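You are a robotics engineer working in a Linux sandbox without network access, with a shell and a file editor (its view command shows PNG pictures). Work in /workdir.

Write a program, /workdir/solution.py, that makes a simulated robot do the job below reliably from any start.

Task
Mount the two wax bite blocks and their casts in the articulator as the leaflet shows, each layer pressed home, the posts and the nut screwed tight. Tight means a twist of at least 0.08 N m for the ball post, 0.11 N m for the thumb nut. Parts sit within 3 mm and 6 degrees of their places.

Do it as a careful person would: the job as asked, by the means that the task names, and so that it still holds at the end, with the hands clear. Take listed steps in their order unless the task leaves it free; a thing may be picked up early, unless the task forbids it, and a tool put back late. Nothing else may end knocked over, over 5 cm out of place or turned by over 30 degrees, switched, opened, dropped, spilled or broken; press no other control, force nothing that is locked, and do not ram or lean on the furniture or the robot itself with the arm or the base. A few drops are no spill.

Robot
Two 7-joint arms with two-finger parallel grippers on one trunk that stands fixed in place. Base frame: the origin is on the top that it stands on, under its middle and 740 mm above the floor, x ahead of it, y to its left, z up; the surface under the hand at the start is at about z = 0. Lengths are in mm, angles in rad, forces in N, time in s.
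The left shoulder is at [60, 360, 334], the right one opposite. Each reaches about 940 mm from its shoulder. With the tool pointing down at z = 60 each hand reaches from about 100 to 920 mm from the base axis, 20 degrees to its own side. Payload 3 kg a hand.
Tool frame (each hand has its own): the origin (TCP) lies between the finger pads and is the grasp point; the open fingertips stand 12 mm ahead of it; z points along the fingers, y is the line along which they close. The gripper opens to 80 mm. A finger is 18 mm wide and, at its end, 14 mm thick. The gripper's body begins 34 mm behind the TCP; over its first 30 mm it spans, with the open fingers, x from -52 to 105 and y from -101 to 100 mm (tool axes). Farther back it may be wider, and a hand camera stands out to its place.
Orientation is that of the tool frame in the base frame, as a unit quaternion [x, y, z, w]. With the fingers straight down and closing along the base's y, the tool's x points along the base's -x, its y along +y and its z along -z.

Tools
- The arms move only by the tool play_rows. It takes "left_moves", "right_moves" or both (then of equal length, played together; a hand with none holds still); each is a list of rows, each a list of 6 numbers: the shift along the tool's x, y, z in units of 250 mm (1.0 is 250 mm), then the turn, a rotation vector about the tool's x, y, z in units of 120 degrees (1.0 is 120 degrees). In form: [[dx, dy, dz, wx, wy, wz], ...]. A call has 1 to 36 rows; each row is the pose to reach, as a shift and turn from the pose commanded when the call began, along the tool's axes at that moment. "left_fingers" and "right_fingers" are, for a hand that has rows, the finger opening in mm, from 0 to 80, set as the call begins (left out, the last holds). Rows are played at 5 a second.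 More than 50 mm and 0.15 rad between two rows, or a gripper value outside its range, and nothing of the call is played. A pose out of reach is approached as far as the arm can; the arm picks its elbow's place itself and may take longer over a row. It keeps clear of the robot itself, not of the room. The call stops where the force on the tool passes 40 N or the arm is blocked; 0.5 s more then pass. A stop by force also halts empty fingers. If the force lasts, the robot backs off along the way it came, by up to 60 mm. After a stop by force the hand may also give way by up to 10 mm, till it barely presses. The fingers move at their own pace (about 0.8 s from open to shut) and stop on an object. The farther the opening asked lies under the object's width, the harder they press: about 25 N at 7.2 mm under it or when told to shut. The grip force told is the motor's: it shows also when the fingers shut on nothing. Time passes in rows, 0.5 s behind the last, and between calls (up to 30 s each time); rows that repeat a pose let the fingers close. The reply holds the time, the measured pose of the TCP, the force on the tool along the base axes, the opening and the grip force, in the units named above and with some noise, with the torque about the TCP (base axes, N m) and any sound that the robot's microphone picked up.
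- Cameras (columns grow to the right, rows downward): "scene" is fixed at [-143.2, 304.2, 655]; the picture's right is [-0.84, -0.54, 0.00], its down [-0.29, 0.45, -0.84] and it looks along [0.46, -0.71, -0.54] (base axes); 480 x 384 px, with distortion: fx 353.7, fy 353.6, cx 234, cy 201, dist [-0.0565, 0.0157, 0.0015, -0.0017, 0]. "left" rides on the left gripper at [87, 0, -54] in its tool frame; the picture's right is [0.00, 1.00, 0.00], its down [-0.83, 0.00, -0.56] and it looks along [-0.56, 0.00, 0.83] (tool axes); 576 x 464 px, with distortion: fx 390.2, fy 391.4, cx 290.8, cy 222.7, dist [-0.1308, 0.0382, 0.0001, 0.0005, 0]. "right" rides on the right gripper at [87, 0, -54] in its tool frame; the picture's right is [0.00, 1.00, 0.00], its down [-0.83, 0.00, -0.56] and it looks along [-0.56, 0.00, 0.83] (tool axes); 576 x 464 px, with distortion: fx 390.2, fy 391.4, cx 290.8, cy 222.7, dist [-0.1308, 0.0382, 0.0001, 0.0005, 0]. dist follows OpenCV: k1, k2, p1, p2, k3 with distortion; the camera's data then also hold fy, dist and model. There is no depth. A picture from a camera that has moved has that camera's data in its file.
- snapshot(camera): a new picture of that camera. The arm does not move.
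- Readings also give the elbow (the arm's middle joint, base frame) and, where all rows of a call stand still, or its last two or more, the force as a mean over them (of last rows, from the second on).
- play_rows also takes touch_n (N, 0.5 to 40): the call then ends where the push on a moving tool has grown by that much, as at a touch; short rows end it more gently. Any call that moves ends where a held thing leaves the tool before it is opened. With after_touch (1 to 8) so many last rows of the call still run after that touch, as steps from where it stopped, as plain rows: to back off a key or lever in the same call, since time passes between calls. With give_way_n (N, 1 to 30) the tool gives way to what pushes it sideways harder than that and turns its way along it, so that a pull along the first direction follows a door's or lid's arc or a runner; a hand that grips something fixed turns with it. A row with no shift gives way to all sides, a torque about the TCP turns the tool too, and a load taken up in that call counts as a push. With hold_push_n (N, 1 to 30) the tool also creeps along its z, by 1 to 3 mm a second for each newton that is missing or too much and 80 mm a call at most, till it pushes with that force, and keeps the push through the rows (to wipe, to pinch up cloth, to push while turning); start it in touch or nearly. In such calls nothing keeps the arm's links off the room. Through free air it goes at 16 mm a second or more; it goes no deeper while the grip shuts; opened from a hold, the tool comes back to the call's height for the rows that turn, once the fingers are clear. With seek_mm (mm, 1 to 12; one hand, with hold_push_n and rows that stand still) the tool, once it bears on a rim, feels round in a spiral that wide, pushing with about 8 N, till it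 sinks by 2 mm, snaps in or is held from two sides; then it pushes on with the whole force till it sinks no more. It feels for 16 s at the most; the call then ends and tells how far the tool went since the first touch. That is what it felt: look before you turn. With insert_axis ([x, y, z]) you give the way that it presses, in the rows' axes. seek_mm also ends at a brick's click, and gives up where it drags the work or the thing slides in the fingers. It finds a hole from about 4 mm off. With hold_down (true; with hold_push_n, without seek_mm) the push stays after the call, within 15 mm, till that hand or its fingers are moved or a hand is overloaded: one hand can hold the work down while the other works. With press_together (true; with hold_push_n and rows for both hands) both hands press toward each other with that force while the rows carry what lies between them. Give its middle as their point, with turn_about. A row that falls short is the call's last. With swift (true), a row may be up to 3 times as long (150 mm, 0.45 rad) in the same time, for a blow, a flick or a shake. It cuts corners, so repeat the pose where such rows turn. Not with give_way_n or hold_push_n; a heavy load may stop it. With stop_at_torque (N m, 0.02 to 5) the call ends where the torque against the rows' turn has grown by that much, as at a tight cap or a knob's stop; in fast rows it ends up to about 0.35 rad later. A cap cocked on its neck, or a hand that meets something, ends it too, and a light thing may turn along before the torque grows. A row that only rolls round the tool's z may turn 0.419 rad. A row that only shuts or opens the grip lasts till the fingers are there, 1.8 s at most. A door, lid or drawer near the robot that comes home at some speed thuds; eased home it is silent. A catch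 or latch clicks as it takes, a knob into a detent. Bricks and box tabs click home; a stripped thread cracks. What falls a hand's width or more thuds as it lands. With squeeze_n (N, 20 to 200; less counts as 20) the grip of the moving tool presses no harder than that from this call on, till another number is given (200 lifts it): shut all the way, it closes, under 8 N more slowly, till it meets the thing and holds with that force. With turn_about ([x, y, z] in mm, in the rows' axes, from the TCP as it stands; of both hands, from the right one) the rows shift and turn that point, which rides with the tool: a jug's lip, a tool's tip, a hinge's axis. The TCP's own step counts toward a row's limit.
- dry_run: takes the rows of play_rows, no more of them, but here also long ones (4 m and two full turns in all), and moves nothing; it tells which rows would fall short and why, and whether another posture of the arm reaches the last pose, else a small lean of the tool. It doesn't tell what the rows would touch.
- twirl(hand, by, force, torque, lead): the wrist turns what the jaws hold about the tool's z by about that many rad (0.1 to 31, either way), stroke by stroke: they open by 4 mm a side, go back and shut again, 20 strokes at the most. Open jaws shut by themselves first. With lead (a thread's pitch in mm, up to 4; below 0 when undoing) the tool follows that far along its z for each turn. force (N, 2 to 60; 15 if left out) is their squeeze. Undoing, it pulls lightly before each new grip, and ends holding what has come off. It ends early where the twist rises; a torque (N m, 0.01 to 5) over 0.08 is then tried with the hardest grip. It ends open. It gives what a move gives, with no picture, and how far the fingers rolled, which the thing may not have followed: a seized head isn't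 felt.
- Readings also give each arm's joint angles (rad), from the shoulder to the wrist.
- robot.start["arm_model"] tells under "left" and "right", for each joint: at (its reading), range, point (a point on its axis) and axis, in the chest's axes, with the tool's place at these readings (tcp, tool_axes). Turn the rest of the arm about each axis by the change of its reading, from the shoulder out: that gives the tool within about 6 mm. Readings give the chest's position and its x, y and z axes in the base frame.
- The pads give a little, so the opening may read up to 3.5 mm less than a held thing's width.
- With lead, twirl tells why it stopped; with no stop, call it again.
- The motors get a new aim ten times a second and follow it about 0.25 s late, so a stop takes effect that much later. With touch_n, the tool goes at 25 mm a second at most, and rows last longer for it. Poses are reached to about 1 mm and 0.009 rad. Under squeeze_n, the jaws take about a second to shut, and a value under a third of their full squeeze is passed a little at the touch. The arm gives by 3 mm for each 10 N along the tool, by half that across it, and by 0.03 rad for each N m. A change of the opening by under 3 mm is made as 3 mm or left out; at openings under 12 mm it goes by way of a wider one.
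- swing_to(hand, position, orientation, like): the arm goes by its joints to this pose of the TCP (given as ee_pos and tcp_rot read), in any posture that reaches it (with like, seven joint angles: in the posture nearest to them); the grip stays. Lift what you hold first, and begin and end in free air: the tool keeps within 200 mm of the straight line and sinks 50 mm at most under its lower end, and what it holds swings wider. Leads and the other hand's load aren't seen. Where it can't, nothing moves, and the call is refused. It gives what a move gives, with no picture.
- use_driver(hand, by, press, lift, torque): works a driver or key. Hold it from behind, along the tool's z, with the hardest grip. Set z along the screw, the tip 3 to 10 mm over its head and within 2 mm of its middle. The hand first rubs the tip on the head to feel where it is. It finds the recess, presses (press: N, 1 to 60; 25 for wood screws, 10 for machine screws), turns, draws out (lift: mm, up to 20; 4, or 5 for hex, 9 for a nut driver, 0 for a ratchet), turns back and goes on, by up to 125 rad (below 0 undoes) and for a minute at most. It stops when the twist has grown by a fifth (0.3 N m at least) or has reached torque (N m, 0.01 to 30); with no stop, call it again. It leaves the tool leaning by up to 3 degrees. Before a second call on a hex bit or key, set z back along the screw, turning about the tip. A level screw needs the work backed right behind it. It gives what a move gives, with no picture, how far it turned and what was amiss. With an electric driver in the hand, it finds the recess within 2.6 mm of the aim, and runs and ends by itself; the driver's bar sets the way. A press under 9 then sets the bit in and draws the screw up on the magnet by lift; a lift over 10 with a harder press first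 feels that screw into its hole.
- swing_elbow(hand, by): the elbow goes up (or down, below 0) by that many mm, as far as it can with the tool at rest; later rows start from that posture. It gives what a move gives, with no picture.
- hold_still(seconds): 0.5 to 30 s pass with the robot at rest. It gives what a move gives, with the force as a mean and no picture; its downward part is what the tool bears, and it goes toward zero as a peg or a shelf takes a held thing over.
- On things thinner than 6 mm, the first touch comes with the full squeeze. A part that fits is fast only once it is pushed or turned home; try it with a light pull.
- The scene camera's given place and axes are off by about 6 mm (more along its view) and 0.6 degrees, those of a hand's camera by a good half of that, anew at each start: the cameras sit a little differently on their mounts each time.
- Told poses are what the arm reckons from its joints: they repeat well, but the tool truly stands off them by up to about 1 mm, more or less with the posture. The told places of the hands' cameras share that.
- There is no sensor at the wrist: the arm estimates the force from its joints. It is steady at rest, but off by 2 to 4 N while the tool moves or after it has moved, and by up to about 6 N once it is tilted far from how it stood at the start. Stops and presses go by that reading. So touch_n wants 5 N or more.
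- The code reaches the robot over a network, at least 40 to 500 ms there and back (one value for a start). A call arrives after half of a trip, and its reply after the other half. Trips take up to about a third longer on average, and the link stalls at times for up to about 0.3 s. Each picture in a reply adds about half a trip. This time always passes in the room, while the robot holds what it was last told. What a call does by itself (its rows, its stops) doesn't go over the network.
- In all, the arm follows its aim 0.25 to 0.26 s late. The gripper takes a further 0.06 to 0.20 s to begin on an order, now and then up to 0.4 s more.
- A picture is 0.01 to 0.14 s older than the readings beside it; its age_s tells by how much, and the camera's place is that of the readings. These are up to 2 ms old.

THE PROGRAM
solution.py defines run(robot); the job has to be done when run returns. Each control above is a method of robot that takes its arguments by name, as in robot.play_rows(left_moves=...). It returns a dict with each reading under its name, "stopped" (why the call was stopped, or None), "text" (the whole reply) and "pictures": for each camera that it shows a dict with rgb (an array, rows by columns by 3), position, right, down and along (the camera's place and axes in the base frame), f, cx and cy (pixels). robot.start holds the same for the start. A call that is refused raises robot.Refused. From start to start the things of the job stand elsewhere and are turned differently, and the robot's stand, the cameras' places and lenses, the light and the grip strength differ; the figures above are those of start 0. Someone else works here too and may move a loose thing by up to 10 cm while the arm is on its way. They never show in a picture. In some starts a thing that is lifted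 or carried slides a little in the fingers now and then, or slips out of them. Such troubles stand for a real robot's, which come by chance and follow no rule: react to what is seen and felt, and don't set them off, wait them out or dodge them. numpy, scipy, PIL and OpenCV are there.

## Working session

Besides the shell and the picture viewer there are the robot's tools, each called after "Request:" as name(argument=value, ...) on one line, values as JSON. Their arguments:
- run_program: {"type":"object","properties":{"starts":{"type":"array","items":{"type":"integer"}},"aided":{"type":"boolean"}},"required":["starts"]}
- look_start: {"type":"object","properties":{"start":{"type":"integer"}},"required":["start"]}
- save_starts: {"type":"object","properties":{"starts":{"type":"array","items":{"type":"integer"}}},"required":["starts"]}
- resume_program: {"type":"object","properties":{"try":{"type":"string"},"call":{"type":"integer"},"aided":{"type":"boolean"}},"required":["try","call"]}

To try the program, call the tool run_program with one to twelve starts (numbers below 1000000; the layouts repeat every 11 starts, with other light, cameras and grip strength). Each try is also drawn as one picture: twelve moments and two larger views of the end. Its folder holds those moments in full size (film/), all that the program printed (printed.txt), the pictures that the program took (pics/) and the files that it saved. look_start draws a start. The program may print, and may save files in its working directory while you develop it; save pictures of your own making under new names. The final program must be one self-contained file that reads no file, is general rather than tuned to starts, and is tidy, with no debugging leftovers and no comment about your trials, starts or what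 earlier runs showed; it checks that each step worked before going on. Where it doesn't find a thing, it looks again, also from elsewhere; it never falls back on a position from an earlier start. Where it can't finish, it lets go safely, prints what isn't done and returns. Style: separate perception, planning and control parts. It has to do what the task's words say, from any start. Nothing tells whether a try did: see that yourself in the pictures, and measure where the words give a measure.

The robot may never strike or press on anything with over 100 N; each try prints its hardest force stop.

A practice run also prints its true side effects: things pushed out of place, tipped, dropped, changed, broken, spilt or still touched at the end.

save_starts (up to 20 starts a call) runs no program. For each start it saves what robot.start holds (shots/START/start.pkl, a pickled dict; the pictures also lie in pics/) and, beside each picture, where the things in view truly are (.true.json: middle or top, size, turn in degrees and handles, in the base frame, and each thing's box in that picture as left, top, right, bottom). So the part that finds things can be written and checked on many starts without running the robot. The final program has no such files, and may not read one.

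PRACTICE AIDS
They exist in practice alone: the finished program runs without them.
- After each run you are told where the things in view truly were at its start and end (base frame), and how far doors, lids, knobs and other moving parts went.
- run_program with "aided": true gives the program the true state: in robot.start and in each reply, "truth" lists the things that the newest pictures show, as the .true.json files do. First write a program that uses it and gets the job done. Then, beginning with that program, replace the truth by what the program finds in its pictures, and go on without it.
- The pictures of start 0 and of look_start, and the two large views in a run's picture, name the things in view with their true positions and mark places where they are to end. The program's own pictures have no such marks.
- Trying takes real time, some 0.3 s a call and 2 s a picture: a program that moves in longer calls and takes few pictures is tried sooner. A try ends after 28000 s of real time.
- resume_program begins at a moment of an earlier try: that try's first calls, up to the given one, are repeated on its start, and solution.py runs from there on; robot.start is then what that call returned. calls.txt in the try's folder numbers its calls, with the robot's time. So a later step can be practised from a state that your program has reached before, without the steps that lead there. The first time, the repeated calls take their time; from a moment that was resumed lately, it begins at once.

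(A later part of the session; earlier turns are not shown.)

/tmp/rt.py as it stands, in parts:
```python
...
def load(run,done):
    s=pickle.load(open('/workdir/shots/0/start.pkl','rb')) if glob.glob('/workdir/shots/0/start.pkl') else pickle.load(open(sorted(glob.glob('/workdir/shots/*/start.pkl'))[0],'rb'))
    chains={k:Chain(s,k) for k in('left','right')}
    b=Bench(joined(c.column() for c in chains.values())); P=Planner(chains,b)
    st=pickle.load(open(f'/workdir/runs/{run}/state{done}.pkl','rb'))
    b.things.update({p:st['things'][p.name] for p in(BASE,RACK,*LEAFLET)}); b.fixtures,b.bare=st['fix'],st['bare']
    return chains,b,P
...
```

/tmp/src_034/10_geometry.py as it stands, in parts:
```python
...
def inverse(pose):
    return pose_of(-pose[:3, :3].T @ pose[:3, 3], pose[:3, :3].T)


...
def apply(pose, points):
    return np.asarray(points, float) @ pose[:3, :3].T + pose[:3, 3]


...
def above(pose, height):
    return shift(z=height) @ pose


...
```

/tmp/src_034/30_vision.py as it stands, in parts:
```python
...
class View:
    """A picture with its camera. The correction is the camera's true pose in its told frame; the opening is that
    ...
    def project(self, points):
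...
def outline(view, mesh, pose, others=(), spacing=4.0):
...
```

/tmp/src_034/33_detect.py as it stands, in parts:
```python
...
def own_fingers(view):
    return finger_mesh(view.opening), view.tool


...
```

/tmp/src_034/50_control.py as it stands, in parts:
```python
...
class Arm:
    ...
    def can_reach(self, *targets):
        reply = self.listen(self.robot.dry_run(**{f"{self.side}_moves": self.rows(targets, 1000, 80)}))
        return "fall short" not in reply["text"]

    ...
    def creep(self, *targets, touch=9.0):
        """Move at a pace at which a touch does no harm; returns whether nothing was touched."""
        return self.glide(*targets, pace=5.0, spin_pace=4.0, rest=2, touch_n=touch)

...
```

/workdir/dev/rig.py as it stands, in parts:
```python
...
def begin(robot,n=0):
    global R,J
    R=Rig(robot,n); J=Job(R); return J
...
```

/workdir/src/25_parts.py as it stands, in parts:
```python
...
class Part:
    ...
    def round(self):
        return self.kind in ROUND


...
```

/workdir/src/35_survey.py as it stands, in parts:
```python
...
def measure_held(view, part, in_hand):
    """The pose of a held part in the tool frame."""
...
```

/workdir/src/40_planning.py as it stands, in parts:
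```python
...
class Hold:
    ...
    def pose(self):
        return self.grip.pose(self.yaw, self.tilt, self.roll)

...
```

```bash
cd /workdir; cat dev/rig.py dev/core.py; cat /tmp/p.py /tmp/t.sh /tmp/v.py /tmp/pin.py /tmp/rt.py; cat dev/lib2.py
```

```text
"""Development harness: traces the job into trace.txt, logs pictures and fits, prints a short summary."""
import sys,time,pickle,os,re,traceback,glob,shutil; sys.path.insert(0,'/workdir/dev')
import core
from lib2 import *
np.set_printoptions(precision=1,suppress=True,linewidth=220)
LOG=[]; R=None; OUT=open('trace.txt','w',buffering=1); J=None
def say(*a): print(f'[{R.n} {R.now:.0f}s]',*a,file=OUT)
def fmt(h): return f'{h.side[0]} w{h.grip.width:.0f}{"a" if h.grip.aside else ""} y{h.yaw:.0f} t{h.tilt} r{h.roll:.0f}' if h else '-'
def show(x):
    if isinstance(x,Part): return x.name
    if isinstance(x,Hold): return fmt(x)
    if isinstance(x,Arm): return x.side
    if isinstance(x,Move): return f'<{x.part.name} {x.cost:.1f} {fmt(x.take)} > {fmt(x.put)} @{show(x.goal)}>'
    if isinstance(x,np.ndarray): return str(np.r_[x[:3,3],yaw_of(x),lean_of(x)]) if x.shape==(4,4) else str(x)
    if isinstance(x,(tuple,list)): return '('+', '.join(map(show,x))+')'
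    if isinstance(x,float): return f'{x:.2f}'
    if isinstance(x,(View,dict,Overview)) or callable(x): return '.'
    return str(x)[:60]
def trace(cls,*names,after=False):
    for n in names:
        def wrap_(f,n=n):
            def g(self,*a,**k):
                if not after: say(n,*map(show,a))
                o=f(self,*a,**k)
                if after and o is not None: say(n,*map(show,a),'->',show(o))
                return o
            return g
        if hasattr(cls,n): setattr(cls,n,wrap_(getattr(cls,n)))
def watch_fit(name):
    f0=getattr(core,name)
    def fit(scenes,pose,doubt,frame=None,**k):
        f=f0(scenes,pose,doubt,frame,**k); who=sys._getframe(1).f_code.co_name; fr=pose if frame is None else frame
        if who in('<genexpr>','fit','fit_widening'): return f
        say(f'     fit {who} s={f.support:.2f} n={f.count} d={xyzr(inverse(fr)@f.pose@inverse(pose)@fr)}')
        if LOG: LOG[-1]['fits'].append((who,scenes[0][1].lofts,pose,f.pose,f.support,[(m.lofts,p) for m,p in scenes[0][2][:2]]))
        return f
    setattr(core,name,fit)
watch_fit('fit_edges'); watch_fit('fit_widening')
class Rig(Spy):
    def __init__(s,r,n=0): super().__init__(r); s.n=n; s.now=0
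    def __getattr__(s,name):
        f=getattr(s.r,name)
        def g(**k):
            s.n+=1
            try: o=f(**k)
            except s.Refused as e: say(f'   ! refused {name}:',e); raise
            s.take(o); s.last=o; s.now=o.get('time') or s.now
            if name=='dry_run' and 'fall short' in o['text']: say('   ! dry',o['text'][:300])
            e=extra(o['text']) if name not in('snapshot','dry_run') else ' '.join(name+' '+h for h in re.findall('heard:.*',o['text']))
            if e.strip() and not(name=='twirl' and 'stopped' not in e and 'heard' not in e): say('   !',e[:200])
            return o
        return g
_look=Arm.look
def look(a):
    v=_look(a); LOG.append(dict(pic=R.last['pictures'][a.side],cor=a.correction,w=a.opening,truth=R.last.get('truth'),side=a.side,n=R.n,fits=[])); return v
Arm.look=look
_press=Arm.press
def press_(a,limit,floor,*r,**k):
    F0=a.force; g=a.glide; rows=[]
    def glide(*x,**y):
        o=g(*x,**y); rows.append(f'{a.pose[2,3]-floor:.1f}:{(a.force-F0)[2]:.0f}({np.linalg.norm((a.force-F0)[:2]):.0f})'); return o
    a.glide=glide
    try: o=_press(a,limit,floor,*r,**k)
    finally: del a.glide
    say('   press over floor',' '.join(rows)); return o
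Arm.press=press_
_grasp=Arm.grasp
def grasp(a,sq): _grasp(a,sq); say(f'   grasp w={a.opening} f={R.last[a.side+"_grasp_force"]}')
Arm.grasp=grasp
_init=Setback.__init__
def init(s,*a): _init(s,*a); say('SETBACK',*a)
Setback.__init__=init
def truth_line(parts):
    if 'base' not in R.T: return ''
    B=inverse(tpose(R.T['base'])); o=[]
    for p in parts:
        ts=[t for t in (R.__dict__.get('posts',[]) if p.kind=='post' else [R.T.get(p.kind)]) if t]
        if not ts: continue
        d,t=min(((inverse(p.seat)@B@tpose(dict(t,yaw=t.get('yaw',0))),t) for t in ts),key=lambda x:np.linalg.norm(x[0][:3,3]))
        o.append(f"{p.kind[:3]+p.kind.split()[-1][0]} {d[0,3]:.0f},{d[1,3]:.0f},{d[2,3]:.0f}"+('' if p.round else f' y{yaw_of(d):.0f}')+(f" t{t.get('tilt')}" if t.get('tilt') else ''))
    return ' | '.join(o)
_mount=Job.mount
def mount(j,part):
    say('=====',part.name); _mount(j,part); say('TRUE',truth_line([*j.mounted,part]),'loose',j.written_off)
    pickle.dump(dict(n=R.n,things={k.name:v for k,v in j.things.items()},fix=j.bench.fixtures,bare=j.bench.bare,arms={k:(a.correction,a.mat) for k,a in j.arms.items()},sounds=j.sounds,off=j.written_off),open(f'state{len(j.mounted)+1}.pkl','wb'))
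Job.mount=mount
trace(Hands,'take','set_down','survey','come_clear'); trace(Job,'put_on','tighten','push_home'); trace(Job,'rock_home',after=True)
trace(Planner,'towards_mounting','towards_room','turning','push',after=True); trace(Job,'lower',after=True)
_inspect=Bench.inspect
def inspect(b,view,part):
    o=_inspect(b,view,part); say('inspect',part.name,show(off_seat(part,b.things))); return o
Bench.inspect=inspect
def begin(robot,n=0):
    global R,J
    R=Rig(robot,n); J=Job(R); return J
def restore(j,run,done):
    s=pickle.load(open(f'/workdir/runs/{run}/state{done}.pkl','rb')); R.n=s['n']
    j.things.update({p:s['things'][p.name] for p in(BASE,RACK,*LEAFLET)}); j.bench.fixtures,j.bench.bare=s['fix'],s['bare']; j.mounted+=LEAFLET[:done]; j.sounds+=s['sounds']; j.written_off=s['off']
    for k,a in j.arms.items(): a.correction,a.mat=s['arms'][k]
def finish():
    pickle.dump(LOG,open('log.pkl','wb')); print(f'{R.now:.0f}s',J.sounds.count('snap'),'snaps',J.sounds.count('pop'),'pops',J.sounds.count('thud'),'thuds',truth_line(LEAFLET))
def run(robot):
    j=begin(robot)
    try: j.run()
    except Exception: traceback.print_exc(file=OUT); print(traceback.format_exc()[-400:])
    finally: finish()
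import glob
for _f in sorted(glob.glob('/workdir/src/*.py')):
    exec(compile(open(_f).read(),_f,'exec'))
import re
def sub(f,a,b,n=1):
    s=open('/workdir/src/'+f).read(); assert s.count(a)>=1,(f,a[:60]); assert n==0 or s.count(a)==n,(f,a[:60],s.count(a)); open('/workdir/src/'+f,'w').write(s.replace(a,b))
def cut(f,start,end,new):
    s=open('/workdir/src/'+f).read(); i=s.index(start); j=s.index(end,i) if end else len(s); open('/workdir/src/'+f,'w').write(s[:i]+new+s[j:])
#!/bin/bash
# compact trace: t.sh RUN from-pattern lines
grep -v "fit locate_articulator s=0.[5-9]\| take \|put_on\|come_clear\|grasp w" /workdir/runs/$1/trace.txt | sed -n "/$2/,\$p" | sed 's/; the commanded pose.*//; s/towards_mounting [a-z -]*\. -> //; s/  */ /g' | cut -c1-${4:-210} | head -${3:-60}
import pickle,sys; sys.path.insert(0,'/workdir/dev')
from show import sheet
L=pickle.load(open(f'/workdir/runs/{sys.argv[1]}/log.pkl','rb')); idx=[int(a) for a in sys.argv[2:]] or range(len(L))
print(len(L),[l['n'] for l in L])
sheet([L[i]['pic']['rgb'][...,:3] for i in idx],2,'/tmp/a.png')
import pickle,sys; sys.path.insert(0,'/workdir/dev')
from core import *
from lib2 import tpose,NAMES
from PIL import Image
np.set_printoptions(precision=1,suppress=True,linewidth=200)
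L=pickle.load(open(f'/workdir/runs/{sys.argv[1]}/log.pkl','rb')); ims=[]
for i,l in enumerate(L):
    fs=[f for f in l['fits'] if len(f[1])==1 and len(f[1][0])==5 and f[1][0].shape[1]==14 and f[0] in('locate','measure_held')]
    if not fs: continue
    v=View(l['pic'],l['cor'],l['w']); t=[t for t in l['truth'] or [] if t['name']=='incisal pin']
    f=fs[-1]; P=f[3]
    print(i,l['n'],f[0],'fit mid',apply(P,(0,0,63.5)),'axis',np.degrees(P[:2,2]),'guess axis',np.degrees(f[2][:2,2]),'tool x',v.tool[:2,0],'truth',[(k['centre'],k.get('tilt'),k.get('yaw'),k.get('box')) for k in t])
    im=np.ascontiguousarray(l['pic']['rgb'][...,:3]).copy(); o=outline(v,PIN.mesh,P,[own_fingers(v)],6)
    c=v.project(apply(P,(0,0,55))).astype(int); x0=int(np.clip(c[0]-70,0,576-140)); y0=int(np.clip(c[1]-130,0,464-260))
    crop=cv2.resize(im[y0:y0+260,x0:x0+140],None,fx=3,fy=3,interpolation=cv2.INTER_CUBIC)
    for p in o.pixels: cv2.circle(crop,tuple(np.rint((p-(x0,y0)+.5)*3-.5).astype(int)),1,(255,0,0),-1)
    ims.append(crop)
Image.fromarray(np.hstack(ims[:4])).save('/tmp/a.png')
import sys,pickle,time,glob; sys.path.insert(0,'/workdir/dev')
from core import *
np.set_printoptions(precision=1,suppress=True,linewidth=200)
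def load(run,done):
    s=pickle.load(open('/workdir/shots/0/start.pkl','rb')) if glob.glob('/workdir/shots/0/start.pkl') else pickle.load(open(sorted(glob.glob('/workdir/shots/*/start.pkl'))[0],'rb'))
    chains={k:Chain(s,k) for k in('left','right')}
    b=Bench(joined(c.column() for c in chains.values())); P=Planner(chains,b)
    st=pickle.load(open(f'/workdir/runs/{run}/state{done}.pkl','rb'))
    b.things.update({p:st['things'][p.name] for p in(BASE,RACK,*LEAFLET)}); b.fixtures,b.bare=st['fix'],st['bare']
    return chains,b,P
if __name__=='__main__':
    chains,b,P=load('034_start40',6); part=LEAFLET[6]; T=b.things; c=chains['left']
    take=Hold('left',part.grips[0],60,-7); put=Hold('left',part.grips[0],200,-7)
    m=P.towards_mounting(part,T); print(m.take,m.put)
    j0=c.postures(*(above(T[part]@take.pose,z) for z in(50,25,0)))[0][0]
    j1=c.postures(*(above(seat_of(part,T)@put.pose,z) for z in(40,20,0)))[0][0]
    sp=P.space('left',without(T,part)); ld=(part.mesh,inverse(take.pose))
    print(j0,j1,sp.way_gap(j0,16,ld),sp.way_gap(j1,16,ld))
    for h in (0,110,150,200,260,330,420):
        e=[sp.way_up(j,h,16,ld) for j in(j0,j1)]
        if e[0] is None or e[1] is None: print(h,[x is not None for x in e]); continue
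        st=np.linspace(*e,30); print(h,c.forward(e)[0][:,:3,3].ravel(),min(sp.arm_gap(j) for j in st),min(sp.carry_gap(c.forward(j)[0][0],16,ld) for j in st))
import sys,time,pickle; sys.path.insert(0,'/workdir/dev')
from core import *
from layouts import NAMES
np.set_printoptions(precision=1,suppress=True,linewidth=200)
CENTRE={'base':-5,'top arm':-2.5,'horseshoe cast':-1,'keyed cast':-1,'horseshoe block':2,'palate block':2}
import os
_n=int(os.getcwd().split('start')[-1].split('_')[0]) if 'start' in os.getcwd() else 3; START=_n if os.path.exists(f'/workdir/shots/{_n}') else _n%11
def tpose(t):
    n=NAMES[t['name']]; return pose_of([*t['centre'][:2],t['foot_top_z'][0]])@turn('z',t['yaw'])@shift(0,-CENTRE.get(n,0),0)
def xyzr(p): r=np.degrees(spin_of(p)); return np.r_[p[:3,3],r]
KNOWN=('time','left','right','chest','stops so far')
def extra(t): return ' | '.join(l for l in t.split('\n') if not l.startswith(KNOWN))
class Spy:
    """robot proxy that keeps truth and pictures"""
    def __init__(s,r): s.r=r; s.start=dict(pickle.load(open('/workdir/shots/%d/start.pkl'%START,'rb')),**{k:v for k,v in r.start.items() if v is not None}); s.Refused=r.Refused; s.T={}; s.pics=[]; s.take(r.start); s.last=r.start
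    def take(s,o):
        posts=[t for t in o.get('truth',[]) if t['name']=='ball post']
        if posts: s.posts=posts
        for t in o.get('truth',[]):
            if t['name'] in NAMES: s.T[NAMES[t['name']]]=t
    def __getattr__(s,n):
        f=getattr(s.r,n)
        def g(**k):
            o=f(**k); s.take(o); s.last=o
            if 'time' in o: s.time=o['time']
            return o
        return g
class Lab:
    def __init__(s,robot,cal=None):
        s.r=Spy(robot); s.arms={k:Arm(s.r,k) for k in('left','right')}; s.views=[]
        for k,a in s.arms.items():
            if cal: c=cal[k]; a.correction=pose_of(c[:3],spin(np.array(c[3:])/1000))
    def look(s,a,tag=''):
        v=a.look(); s.views.append(dict(pic=s.r.last['pictures'][a.side],cor=a.correction,w=a.opening,tag=tag,truth=s.r.last.get('truth'),side=a.side)); pickle.dump(s.views,open('views.pkl','wb')); return v
    def rep(s,a,tag): print(' ',tag,a.pose[:3,3],'F',a.force,'Tz %.3f'%a.torque[2],'w',a.opening,extra(a.text))
    def pt(s,n): t=s.r.T[n]; print('   TRUE',n,t['centre'],t['yaw'],t['tilt'],t['foot_top_z'])
    def things(s,a,skip=()):
        D={n:placed_balls(MESHES[n],tpose(t)) for n,t in s.r.T.items() if n in MESHES and n!='post'}
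        for i,t in enumerate(s.r.posts): D[f'post{i}']=placed_balls(MESHES['post'],tpose(t))
        o=s.arms['left' if a.side=='right' else 'right']
        D['other']=np.vstack([o.chain.column(),np.vstack(o.chain.links(o.joints))+(0,0,0,20)])
        y,z=np.meshgrid(np.arange(-700,700,20),np.arange(0,270,15)); D['leaflet']=np.c_[542+0.576*z.ravel()+11.5,y.ravel(),z.ravel(),np.full(y.size,10)]
        D['mast']=np.c_[np.linspace((-30,0,0),(-90,0,500),12),np.full(12,65)]
        return {k:v for k,v in D.items() if k not in skip}
    def go(s,a,tool,skip=(),load=None,q=None):
        if q is None:
            q,c=a.chain.postures(tool); q=q[0]; assert np.isfinite(c[0]),'no posture'
        t=time.time(); way=Space(a.chain,s.things(a,skip)).route(a.joints,q,a.opening,load); t=time.time()-t
        assert way is not None,'no route'
        for j in way:
            t0=s.r.time if hasattr(s.r,'__dict__') and 'time' in s.r.__dict__ else 0; j0=a.joints
            a.swing(j); print('  swing dq %.2f in %.1fs; joints off %.3f; tool off %.1f; plan %.1fs'%(np.abs(j-j0).max(),s.r.time-t0,np.abs(a.joints-j).max(),distance(a.pose,a.chain.forward(j)[0][0]),t),extra(a.text)[:200])
    def park(s,a): s.go(a,shift(300,360 if a.side=='left' else -360,620)@DOWN)
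def grip(p,yaw,tilt): return shift(*p)@turn('z',yaw)@turn('y',tilt)@DOWN@shift(z=-PAD_CENTRE)
def fingers(v): return (finger_mesh(v.opening),v.tool)
def up(p,z): return shift(z=z)@p
CAL3={'left':[0.97,-2.94,-0.1,1.37,-2.05,-0.84],'right':[3.01,2.02,-0.2,-0.2,-1.77,-2.41]}

def press(a,F0,force,travel,ref,step=1.2,show=True):
    z0=a.pose[2,3]; drift=np.zeros(2)
    for i in range(40):
        load=a.force-F0
        if load[2]>=force or z0-a.pose[2,3]>travel or a.stopped: break
        side=np.zeros(2)
        if load[2]>3.5: drift+=0.05*load[:2]; side=np.clip(drift+0.1*load[:2],-1,1)
        a.glide(shift(*side,-step)@a.pose,rest=2)
        if show and ((a.force-F0)[2]>2 or extra(a.text)): print('    ',xyzr(ref(a.pose)),'F',a.force-F0,extra(a.text))
def pick(L,a,n,g,w,squeeze=200,P=None,doubt=(2,2,.5,.1,.1,2)):
    M=MESHES[n]; given=P is not None
    for k in range(3):
        if not given: P=at_height(tpose(L.r.T[n]),0)
        if a.opening<75: a.set_fingers(80)
        L.go(a,up(P@g,65)); v=L.look(a,'pick '+n)
        if given or distance(P,tpose(L.r.T[n]))<4: break
    f=fit_edges([(v,M,[fingers(v)])],P,doubt); print('  pick fit',round(f.support,2),xyzr(inverse(P)@f.pose)); P=f.pose
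    a.glide(up(P@g,35),fingers=w); a.arrive(P@g,pace=10); F0=a.force; a.set_fingers(0,squeeze_n=squeeze); a.set_fingers(0,squeeze_n=squeeze); L.rep(a,'grip'); print('   dF',a.force-F0,L.r.last[a.side+'_grasp_force']); H=inverse(a.pose)@P
    a.glide(up(a.pose,45),pace=10); return H
def aim(L,a,n,H,seat,stack,skip=None,hover=16,doubt=(2,1,1,1.5,2,2)):
    M=MESHES[n]; B=at_height(tpose(L.r.T['base']),0)
    S=B@seat; L.go(a,up(S@inverse(H),45),skip=(skip or n,),load=(M,H)); a.arrive(up(S@inverse(H),hover))
    v=L.look(a,'place '+n)
    f=fit_edges([(v,M,[fingers(v)])],v.tool@H,doubt,frame=v.tool); print('  held fit',round(f.support,2),f.count,xyzr(inverse(v.tool@H)@f.pose)); held=f.pose; H=inverse(v.tool)@held
    A=Mesh(*MESHES['base'].lofts,*[apply(p,l) for m,p in stack for l in MESHES[m].lofts])
    f=fit_edges([(v,A,[fingers(v),(M,held)])],B,(2,2,.7,.1,.1,1)); print('  base fit',round(f.support,2),f.count,xyzr(inverse(B)@f.pose))
    return H,f.pose
def layer(L,a,n,g,w,seat,stack,squeeze=200,push=16,pressat=None):
    print('=====',n); M=MESHES[n]
    H=pick(L,a,n,g,w,squeeze); H,B=aim(L,a,n,H,seat,stack); S=B@seat
    T=S@inverse(H); a.arrive(up(T,9)); F0=a.force; a.glide(up(T,6),pace=3)
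    press(a,F0,push,12,lambda p:inverse(S)@p@H)
    a.glide(up(a.pose,(a.force[2]-F0[2])/3.3),pace=2); a.set_fingers(w); a.glide(up(a.pose,40),pace=10)
    def check():
        a.set_fingers(80); v=L.look(a,'after '+n); f=fit_edges([(v,M,[fingers(v)])],S,(2,2,2,1.5,1.5,2)); print('  after fit',round(f.support,2),xyzr(inverse(B)@f.pose)); L.pt(n); return f.pose
    now=check()
    if pressat:
        p,yaw,tilt,w2=pressat; T=S@grip(p,yaw,tilt); a.glide(up(T,45),fingers=w2); a.arrive(up(T,16)); F0=a.force
        press(a,F0,27,16,lambda p:inverse(S)@p@shift(z=12),1.5)
        a.glide(up(a.pose,45),pace=10); now=check()
    stack.append((n,seat)); return B

def best(L,a,n,P,S,points,yaws,tilts,w,friends=(),rise=(65,45)):
    T=L.things(a); sp=Space(a.chain,T,(n,)); T2={k:v for k,v in T.items() if k!=n}; sq=Space(a.chain,T2,('base',*friends))
    C=[(p,y,t) for p in points for y in yaws for t in tilts]; G=np.array([grip(*c) for c in C])
    c1,_=sp.stances(P@G,w,rise[0]); c2,_=sq.stances(S@G,w,rise[1]); c=c1+c2+[abs(x[2])/60 for x in C]
    for i in np.argsort(c)[:3]: print('  option',C[i],round(c1[i],2),round(c2[i],2))
    return G[c.argmin()]
```

```bash
cd /workdir; cat > /tmp/pe.py <<'E'
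import pickle,sys; sys.path.insert(0,'/workdir/dev')
from core import *
from PIL import Image
np.set_printoptions(precision=1,suppress=True,linewidth=200)
ims=[]
for run in ('040_start45','040_start50'):
    D=pickle.load(open(f'/workdir/runs/{run}/pin.pkl','rb'))
    name,hold,prior,views=D[0]; print(run,name,hold)
    for l in views:
        v=View(l['pic'],l['cor'],l['w']); t=[t for t in l['truth'] or [] if t['name']=='incisal pin']
        P0=v.tool@prior
        try: P=v.tool@measure_held(v,PIN,prior)
        except Setback as e: print(e); P=P0
        tr=t[0] if t else None
        print(l['tag'],'prior mid',apply(P0,(0,0,63.5)),'axis',np.degrees(P0[:2,2]),'| fit mid',apply(P,(0,0,63.5)),'axis',np.degrees(P[:2,2]),'tip shift in tool',(inverse(v.tool)@P)[:3,3]-prior[:3,3],'| truth',tr and (tr['centre'],tr.get('tilt')))
        im=np.ascontiguousarray(l['pic']['rgb'][...,:3]).copy(); o=outline(v,PIN.mesh,P,[own_fingers(v)],10)
        c=v.project(apply(P,(0,0,55))).astype(int); x0=int(np.clip(c[0]-40,0,576-80)); y0=int(np.clip(c[1]-110,0,464-220))
        crop=cv2.resize(im[y0:y0+220,x0:x0+80],None,fx=2,fy=2,interpolation=cv2.INTER_CUBIC)
        for p in o.pixels: cv2.circle(crop,tuple(np.rint((p-(x0,y0)+.5)*2-.5).astype(int)),1,(255,0,0),-1)
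        ims.append(crop)
Image.fromarray(np.hstack(ims[:12])).save('/tmp/a.png')
E
python /tmp/pe.py
```

```text
040_start45 incisal pin l w14 y170 t-14 r0
rack prior mid [ 398.2 -374.4  117.8] axis [-2.8 -1.1] | fit mid [ 398.5 -373.9  119. ] axis [-2.4 -0.3] tip shift in tool [-0.7 -0.1 -1. ] | truth ([398.0, -375.0, 119.0], 3)
mat prior mid [ 330.2 -267.8  197.7] axis [ 0.3 -0.2] | fit mid [ 330.2 -268.7  199. ] axis [ 0.4 -1.1] tip shift in tool [-0.5  0.  -1.2] | truth ([329.0, -268.0, 199.0], 1)
base prior mid [ 286.2 -170.   128. ] axis [ 0.3 -0.2] | fit mid [ 286.2 -170.8  129.2] axis [ 0.3 -1.2] tip shift in tool [-0.5 -0.1 -1.2] | truth ([285.0, -170.0, 129.0], 1)
base2 prior mid [ 226.  -166.6  167.8] axis [ 0.3 -0.2] | fit mid [ 225.1 -165.7  168.2] axis [-0.3  0.2] tip shift in tool [-0.5  0.  -0.3] | truth ([225.0, -167.0, 169.0], 1)
arm prior mid [ 473.2 -224.9  113.9] axis [ 0.2 -0.4] | fit mid [ 472.  -223.6  114.2] axis [-0.4  0.1] tip shift in tool [-1.   0.1 -0. ] | truth ([472.0, -226.0, 115.0], 1)
arm2 prior mid [ 473.1 -224.9  114. ] axis [ 0.2 -0.4] | fit mid [ 471.9 -223.7  114.3] axis [-0.4  0.1] tip shift in tool [-1.   0.1 -0.1] | truth ([472.0, -226.0, 115.0], 1)
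040_start50 incisal pin r w14 y200 t0 r0
rack prior mid [ 478.4 -397.3  118.4] axis [-3.1 -0.4] | fit mid [ 478.1 -396.9  119.3] axis [-2.9  0.2] tip shift in tool [-0.1 -0.4 -0.9] | truth ([477.0, -397.0, 119.0], 3)
mat prior mid [ 330.7 -265.6  198.6] axis [-0.2  0.3] | fit mid [ 331.2 -266.3  199.9] axis [-0.1 -0.5] tip shift in tool [ 0.  -0.4 -1.4] | truth ([330.0, -265.0, 199.0], 0)
base prior mid [ 321.3 -165.3  129.1] axis [-0.1  0.1] | fit mid [ 321.6 -165.8  130.2] axis [ 0.  -0.6] tip shift in tool [-0.1 -0.3 -1.1] | truth ([320.0, -165.0, 130.0], 0)
base2 prior mid [ 260.9 -164.1  168.7] axis [-0.2 -0.1] | fit mid [ 261.8 -164.6  170.4] axis [ 0.4 -0.6] tip shift in tool [ 0.2 -0.2 -1.7] | truth ([260.0, -164.0, 170.0], 1)
arm prior mid [ 474.3 -227.7  115. ] axis [ 0.3 -0. ] | fit mid [ 473.8 -226.6  116.3] axis [0.3 0.1] tip shift in tool [ 1.1  0.1 -1.2] | truth ([473.0, -228.0, 116.0], 1)
arm2 prior mid [ 475.  -227.9   94. ] axis [-0.  -0.3] | fit mid [ 474.6 -227.1   95.2] axis [-0.  0.] tip shift in tool [ 0.6 -0.1 -1.2] | truth ([474.0, -228.0, 95.0], 0)
```

View /tmp/a.png

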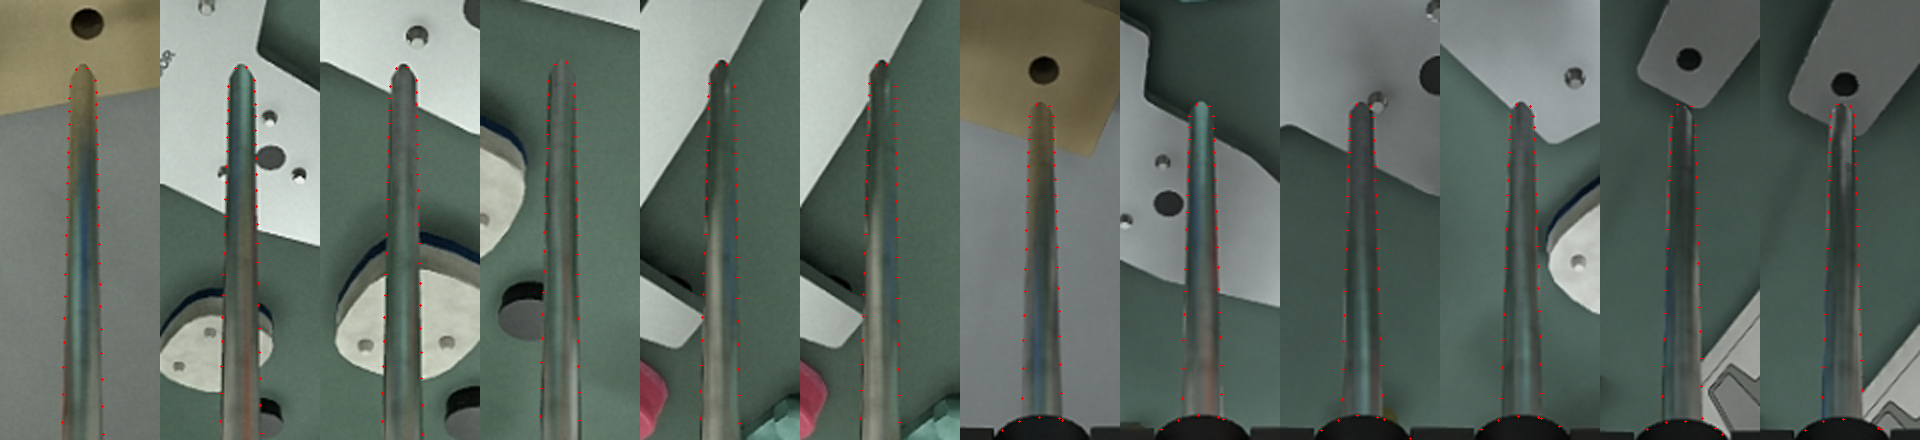

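```bash
cd /workdir; grep -l "left the tool" runs/*/*.txt | head -30; echo; for r in runs/0[23456]*; do n=$(grep -c "grasp w=" $r/trace.txt 2>/dev/null); echo -n "$(basename $r):$n "; done; echo; ls runs/040_start43; cat runs/040_start43/trace.txt | cut -c1-200 | tail -22
```

```text
runs/032_start24/trace.txt
runs/040_start43/trace.txt

020_start3: 021_start3: 022_start3: 023_start3: 024_start3: 025_start3: 026_start3: 027_start3: 028_start3: 029_start3: 030_start3: 031_start11: 031_start12: 031_start13: 031_start14: 031_start15: 031_start16: 031_start17: 031_start18: 031_start19: 031_start20: 031_start21: 032_start22:19 032_start23:13 032_start24:5 032_start27:12 033_start0:0 033_start11:0 033_start22:0 033_start33:0 034_start40:7 034_start44:15 034_start46:12 034_start49:11 035_start46:1 036_start46:0 037_start46:17 039_start40:0 040_start41:2 040_start42:2 040_start43:1 040_start45:2 040_start47:2 040_start48:2 040_start50:2 040_start51:2 
calls.txt
film
film.png
pics
printed.txt
solution.py
trace.txt
[10 14s]      fit camera_correction s=0.64 n=767 d=[-0.2 -0.  -0.   0.   0.1 -0.1]
[16 23s]      fit camera_correction s=0.69 n=814 d=[ 0.4 -0.2  0.1 -0.1 -0.1  0.3]
[16 23s] survey ()
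[29 41s] take incisal pin l w14 y260 t-7 r0
[34 72s]      fit locate s=0.94 n=132 d=[ 0.1 -0.8  0.4 -0.   0.  -0.2]
[34 72s]      fit locate s=0.80 n=128 d=[-0.2  0.3 -1.3 -2.5 -0.1  0. ]
[37 80s]    grasp w=12.8 f=42.4
[47 104s]    ! heard: thud | stopped (left hand): the held thing left the tool; the commanded pose is now the measured one
[47 104s] SETBACK the left arm was stopped on its way
[48 106s] SETBACK the incisal pin slipped out of the fingers
```

```bash
cd /workdir; cat runs/040_start42/trace.txt | cut -c1-260 | tail -16; tail -25 runs/040_start42/calls.txt | cut -c1-260
```

```text
[16 25s]      fit camera_correction s=0.70 n=810 d=[-0.1  0.  -0.  -0.   0.1  0.1]
[16 25s] survey ()
[29 44s] take incisal pin r w14 y70 t-14 r0
[33 74s]      fit locate s=0.89 n=270 d=[ 0.1 -1.4 -0.2  0.   0.   0. ]
[33 74s]      fit locate s=0.89 n=141 d=[-0.2 -0.4 -1.1 -3.9  0.1 -0. ]
[36 81s]    grasp w=12.7 f=37.8
[55 99s] set_down [ 398.5 -392.6    4.2   85.7    0. ] r w14 y70 t-14 r0
[60 105s]      fit measure_held s=0.78 n=210 d=[-0.9  1.2 -0.9  0.5  0.4  0. ]
[60 105s]      fit locate s=0.88 n=278 d=[ 0.2  0.  -0.2  0.   0.  -0. ]
[66 115s]    press over floor 7.6:0(0) 5.6:0(2) 4.5:0(1) 4.0:2(0) 3.9:7(1)
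[70 121s] take first ball post l w18 y290 t-14 r0
[73 132s]    ! refused swing_to: it found no way there; nothing moved
[81 151s]      fit locate s=0.84 n=303 d=[-0.8  0.5  0.5 -0.   0.1 -0.1]
[81 151s]      fit locate s=0.78 n=159 d=[-0.2  0.6  1.1  0.   0.  -0. ]
[84 157s]    grasp w=0.0 f=29.0
[84 157s] SETBACK the fingers did not close on the first ball post as they should
59 104.8 s dry_run
60 105.1 s snapshot
61 108.5 s play_rows
62 109.8 s play_rows
63 111.1 s play_rows
64 112.4 s play_rows
65 113.7 s play_rows
66 115.1 s play_rows
67 116.4 s play_rows
68 118.1 s play_rows
69 121.2 s play_rows
70 121.4 s snapshot
71 127.5 s play_rows
72 132.4 s swing_to
73 133.0 s dry_run
74 136.3 s play_rows
75 140.0 s play_rows
76 144.1 s play_rows
77 148.6 s play_rows
78 151.2 s play_rows
79 151.4 s dry_run
80 151.7 s snapshot
81 153.7 s play_rows
82 155.7 s play_rows
83 157.2 s play_rows
```

```bash
cd /workdir; grep -B8 -A8 "left the tool" runs/032_start24/trace.txt | cut -c1-220; ls runs/040_start42/pics | tail -5; ls runs/040_start42/film; python - <<'E'
from PIL import Image
import glob
fs=sorted(glob.glob('/workdir/runs/040_start42/pics/*.png'))[-1:]+sorted(glob.glob('/workdir/runs/040_start42/film/*.png'))[-3:]
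print(fs)
ims=[Image.open(f).convert('RGB').resize((640,512)) for f in fs]
W=Image.new('RGB',(1280,1024))
for i,im in enumerate(ims): W.paste(im,(i%2*640,i//2*512))
W.save('/tmp/a.png')
E
```

```text
[16 24s]      fit camera_correction s=0.70 n=822 d=[ 0.1 -0.2  0.1 -0.1  0.   0.2]
[16 24s] survey ()
[29 42s] towards_room . -> <articulator base inf - > - @None>
[29 42s] ===== white-topped plate
[29 42s] towards_mounting white-topped plate . -> <white-topped plate 0.0 l w58 y0 t0 r0 > l w58 y0 t0 r0 @[ 263.1 -171.    13.6  -89.4    0. ]>
[29 42s] take white-topped plate l w58 y0 t0 r0
[34 70s]      fit locate s=0.77 n=404 d=[ 0.8  0.6  0.2  0.  -0.  -0.1]
[37 77s]    grasp w=57.6 f=31.3
[38 80s]    ! stopped in row 12 (left hand): the held thing left the tool; the commanded pose is now the measured one
[38 80s] SETBACK the white-topped plate was held back as it was lifted
[38 80s] come_clear
[39 82s] set_down [150.6 -40.7  -0.4 -82.7   0. ] l w58 y0 t0 r0
[40 83s] SETBACK the white-topped plate slipped out of the fingers
[42 88s] survey ()
[56 107s] ===== white-topped plate
[56 107s] towards_mounting white-topped plate . -> <white-topped plate 0.1 l w58 y0 t0 r0 > l w58 y0 t0 r0 @[ 263.1 -171.    13.9  -89.4    0. ]>
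[56 107s] take white-topped plate l w58 y0 t0 r0
072_right.png
085_right.json
085_right.png
099_left.json
099_left.png
00_0s.png
01_14s.png
02_30s.png
03_35s.png
04_70s.png
05_84s.png
06_95s.png
07_108s.png
08_121s.png
09_132s.png
10_149s.png
11_157s.png
['/workdir/runs/040_start42/pics/099_left.png', '/workdir/runs/040_start42/film/09_132s.png', '/workdir/runs/040_start42/film/10_149s.png', '/workdir/runs/040_start42/film/11_157s.png']
```

View /tmp/a.png

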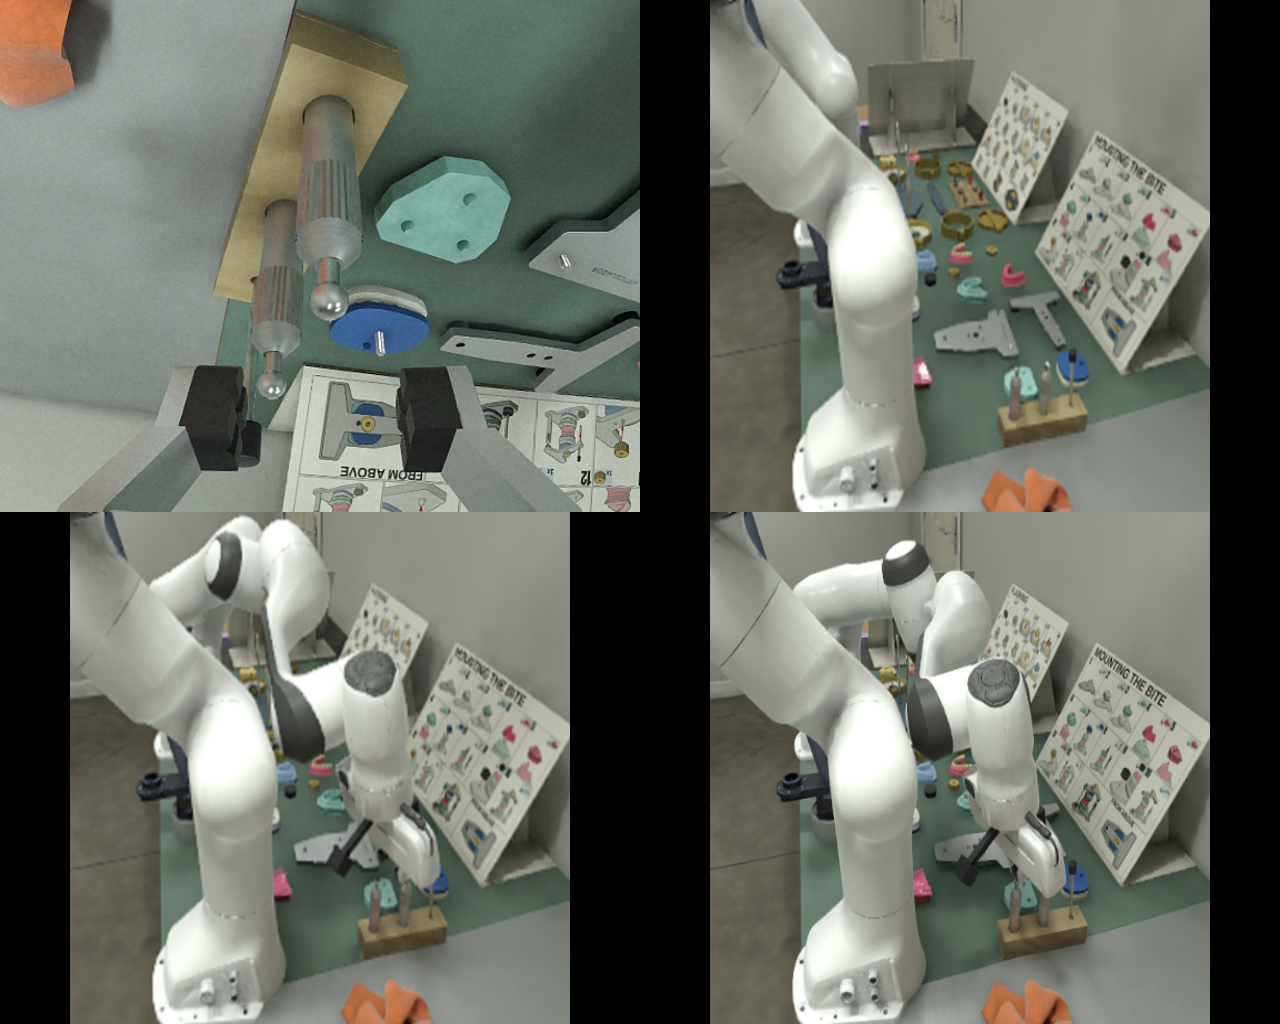

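```bash
cd /workdir; cat > solution.py <<'E'
import sys; sys.path.insert(0,'/workdir/dev')
from rig import *
import rig
def run(robot):
    j=begin(robot); a=j.arms['left']; print(a.pose[:3,3],np.round(a.joints,2).tolist())
    print(a.can_reach(above(a.pose,-50)),rig.R.last['text'][:300])
    print(a.creep(above(a.pose,-20),above(a.pose,-50)),a.pose[:3,3],np.round(a.joints,2).tolist(),rig.R.last['text'][:900])
E
```

```text
(no output)
```

Request:
resume_program(try="040_start42", call=80, aided=true)

```text
start 42: the program ran to its end; ended at 155 s after 2 calls; force stops 0; side effects: none; picture: runs/041_start42/film.png
truly, at the start (base frame, mm): articulator base middle [288.0, -158.0, 12.0], turned -96.0 degrees; articulator top arm middle [461.0, -161.0, 9.0], turned -1.0 degrees; incisal pin middle [394.0, -392.0, 69.0], turned -94.0 degrees; white-topped mounting plate middle [165.0, -31.0, 13.0], turned -88.0 degrees; horseshoe master cast middle [326.0, -19.0, 14.0], turned -93.0 degrees; horseshoe bite block middle [441.0, 6.0, 10.0], turned -59.0 degrees; palate bite block middle [143.0, -226.0, 10.0], turned -85.0 degrees; keyed master cast middle [333.0, -304.0, 13.0], turned -98.0 degrees; blue-topped mounting plate middle [455.0, -296.0, 19.0], turned -99.0 degrees; ball post middle [288.0, -384.0, 64.0], turned 86.0 degrees; ball post middle [343.0, -388.0, 64.0], turned 86.0 degrees; incisal table middle [242.0, 55.0, 7.0], turned 76.0 degrees; thumb nut middle [306.0, 60.0, 8.0], turned 82.0 degrees; bite leaflet middle [646.0, -118.0, 133.0], turned -90.0 degrees; orange towel middle [251.0, -583.0, 18.0], its own corners [[272.0, -569.0, 3.0], [321.0, -685.0, 12.0], [185.0, -613.0, 6.0], [235.0, -440.0, 3.0]], 34%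 lying open; post holder middle [343.0, -388.0, 17.0], turned -94.0 degrees
truly, at the end (base frame, mm): articulator base middle [288.0, -158.0, 12.0], turned -96.0 degrees; articulator top arm middle [461.0, -161.0, 9.0], turned -1.0 degrees; incisal pin middle [393.0, -391.0, 69.0], turned -95.0 degrees; white-topped mounting plate middle [165.0, -31.0, 13.0], turned -88.0 degrees; horseshoe master cast middle [326.0, -19.0, 14.0], turned -93.0 degrees; horseshoe bite block middle [441.0, 6.0, 10.0], turned -59.0 degrees; palate bite block middle [143.0, -226.0, 10.0], turned -85.0 degrees; keyed master cast middle [333.0, -304.0, 13.0], turned -98.0 degrees; blue-topped mounting plate middle [455.0, -296.0, 19.0], turned -99.0 degrees; ball post middle [288.0, -384.0, 64.0], turned 86.0 degrees; ball post middle [343.0, -388.0, 64.0], turned 86.0 degrees; incisal table middle [242.0, 55.0, 7.0], turned 76.0 degrees; thumb nut middle [306.0, 60.0, 8.0], turned 82.0 degrees; post holder middle [343.0, -388.0, 17.0], turned -94.0 degrees; orange towel middle [251.0, -583.0, 18.0], its own corners [[272.0, -569.0, 3.0], [321.0, -685.0, 12.0], [185.0, -613.0, 6.0], [235.0, -440.0, 3.0]], 34% lying open; bite leaflet middle [646.0, -118.0, 133.0], turned -90.0 degrees
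[ 292.2 -384.6  147.8] [0.84, 1.25, 1.05, 0.96, -1.23, 1.45, 1.96]
True every row is in reach
True [ 291.7 -384.8   97.7] [0.86, 1.31, 1.0, 0.95, -1.24, 1.38, 1.98] time: 154.9
left_ee_pos: [291.7, -384.8, 97.7]
left_tcp_rot: [-0.135, 0.983, 0.015, 0.12]
left_ft_force: [-0.7, -1.2, 0.8]
left_mean force: [-0.5, -1.16, 0.71]
left_torque: [0.25, -0.15, -0.01]
left_width: 36.0
left_grasp_force: 0.0
left_joint angles: [0.859, 1.314, 1.0, 0.949, -1.243, 1.377, 1.977]
left_elbow: [215.2, 75.0, 370.9]
right_ee_pos: [280.2, -359.7, 700.1]
right_tcp_rot: [0.0, 1.0, -0.002, 0.0]
right_ft_force: [0.7, -0.1, -0.6]
right_mean force: [0.7, -0.12, -0.54]
right_torque: [0.12, 0.1, 0.11]
right_width: 33.8
right_grasp_force: 0.0
right_joint angles: [-0.003, -0.71, 0.003, 1.7, -0.002, 2.152, -0.002]
right_elbow: [-83.0, -359.1, 627.1]
left joints allow a turn about the tool's z of: [5.585, 0.0]
chest position: [-0.1, 0.3, 334.2]
chest axes: [[1.0, 0.0, 0.0], [0.0, 1.0, 0.0], [0.0, 0.0, 1.0]]
```

```bash
cd /workdir; cat > solution.py <<'E'
def run(robot):
    print(robot.start['text'][:900]); print(robot.start.get('stopped'))
E
```

```text
(no output)
```

Request:
resume_program(try="040_start42", call=81)

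```text
start 42: the program ran to its end; ended at 153 s after 0 calls; force stops 0; side effects: none; picture: runs/042_start42/film.png
truly, at the start (base frame, mm): articulator base middle [288.0, -158.0, 12.0], turned -96.0 degrees; articulator top arm middle [461.0, -161.0, 9.0], turned -1.0 degrees; incisal pin middle [394.0, -392.0, 69.0], turned -94.0 degrees; white-topped mounting plate middle [165.0, -31.0, 13.0], turned -88.0 degrees; horseshoe master cast middle [326.0, -19.0, 14.0], turned -93.0 degrees; horseshoe bite block middle [441.0, 6.0, 10.0], turned -59.0 degrees; palate bite block middle [143.0, -226.0, 10.0], turned -85.0 degrees; keyed master cast middle [333.0, -304.0, 13.0], turned -98.0 degrees; blue-topped mounting plate middle [455.0, -296.0, 19.0], turned -99.0 degrees; ball post middle [288.0, -384.0, 64.0], turned 86.0 degrees; ball post middle [343.0, -388.0, 64.0], turned 86.0 degrees; incisal table middle [242.0, 55.0, 7.0], turned 76.0 degrees; thumb nut middle [306.0, 60.0, 8.0], turned 82.0 degrees; bite leaflet middle [646.0, -118.0, 133.0], turned -90.0 degrees; orange towel middle [251.0, -583.0, 18.0], its own corners [[272.0, -569.0, 3.0], [321.0, -685.0, 12.0], [185.0, -613.0, 6.0], [235.0, -440.0, 3.0]], 34% lying open; post holder middle [343.0, -388.0, 17.0], turned -94.0 degrees
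truly, at the end (base frame, mm): articulator base middle [288.0, -158.0, 12.0], turned -96.0 degrees; articulator top arm middle [461.0, -161.0, 9.0], turned -1.0 degrees; incisal pin middle [393.0, -391.0, 69.0], turned -95.0 degrees; white-topped mounting plate middle [165.0, -31.0, 13.0], turned -88.0 degrees; horseshoe master cast middle [326.0, -19.0, 14.0], turned -93.0 degrees; horseshoe bite block middle [441.0, 6.0, 10.0], turned -59.0 degrees; palate bite block middle [143.0, -226.0, 10.0], turned -85.0 degrees; keyed master cast middle [333.0, -304.0, 13.0], turned -98.0 degrees; blue-topped mounting plate middle [455.0, -296.0, 19.0], turned -99.0 degrees; ball post middle [288.0, -384.0, 64.0], turned 86.0 degrees; ball post middle [343.0, -388.0, 64.0], turned 86.0 degrees; incisal table middle [242.0, 55.0, 7.0], turned 76.0 degrees; thumb nut middle [306.0, 60.0, 8.0], turned 82.0 degrees; post holder middle [343.0, -388.0, 17.0], turned -94.0 degrees; orange towel middle [251.0, -583.0, 18.0], its own corners [[272.0, -569.0, 3.0], [321.0, -685.0, 12.0], [185.0, -613.0, 6.0], [235.0, -440.0, 3.0]], 34% lying open; bite leaflet middle [646.0, -118.0, 133.0], turned -90.0 degrees
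time: 153.3
left_ee_pos: [288.5, -384.8, 138.7]
left_tcp_rot: [-0.134, 0.983, 0.015, 0.12]
left_ft_force: [1.0, -1.2, 0.4]
left_torque: [-0.01, 0.03, 0.05]
left_width: 36.0
left_grasp_force: 0.0
left_joint angles: [0.792, 1.384, 1.279, 0.956, -1.473, 1.543, 1.991]
left_elbow: [224.9, 80.0, 368.9]
left hand out of reach, approached as far as the arm can: row 3 (row 3: the arm would meet the other arm; short by 5.0 mm and 0.0 rad)
right_ee_pos: [280.0, -359.8, 700.0]
right_tcp_rot: [0.0, 1.0, -0.002, 0.0]
right_ft_force: [0.7, -0.2, -0.6]
right_torque: [0.13, 0.09, 0.11]
right_width: 33.8
right_grasp_force: 0.0
right_joint angles: [-0.003, -0.71, 0.003, 1.7, -0.002, 2.152, -0.002]
right_elbow: [-83.0, -359.1, 627.0]
left joints allow a turn about the tool's z of: [5.585, 0.0]
chest position: [-0.1, 0.3, 334.2]
chest axes: [[1.0, 0.0, 0.0], [0.0, 1.0, 0.0], [0.0, 0.0, 1.0]]
None
```

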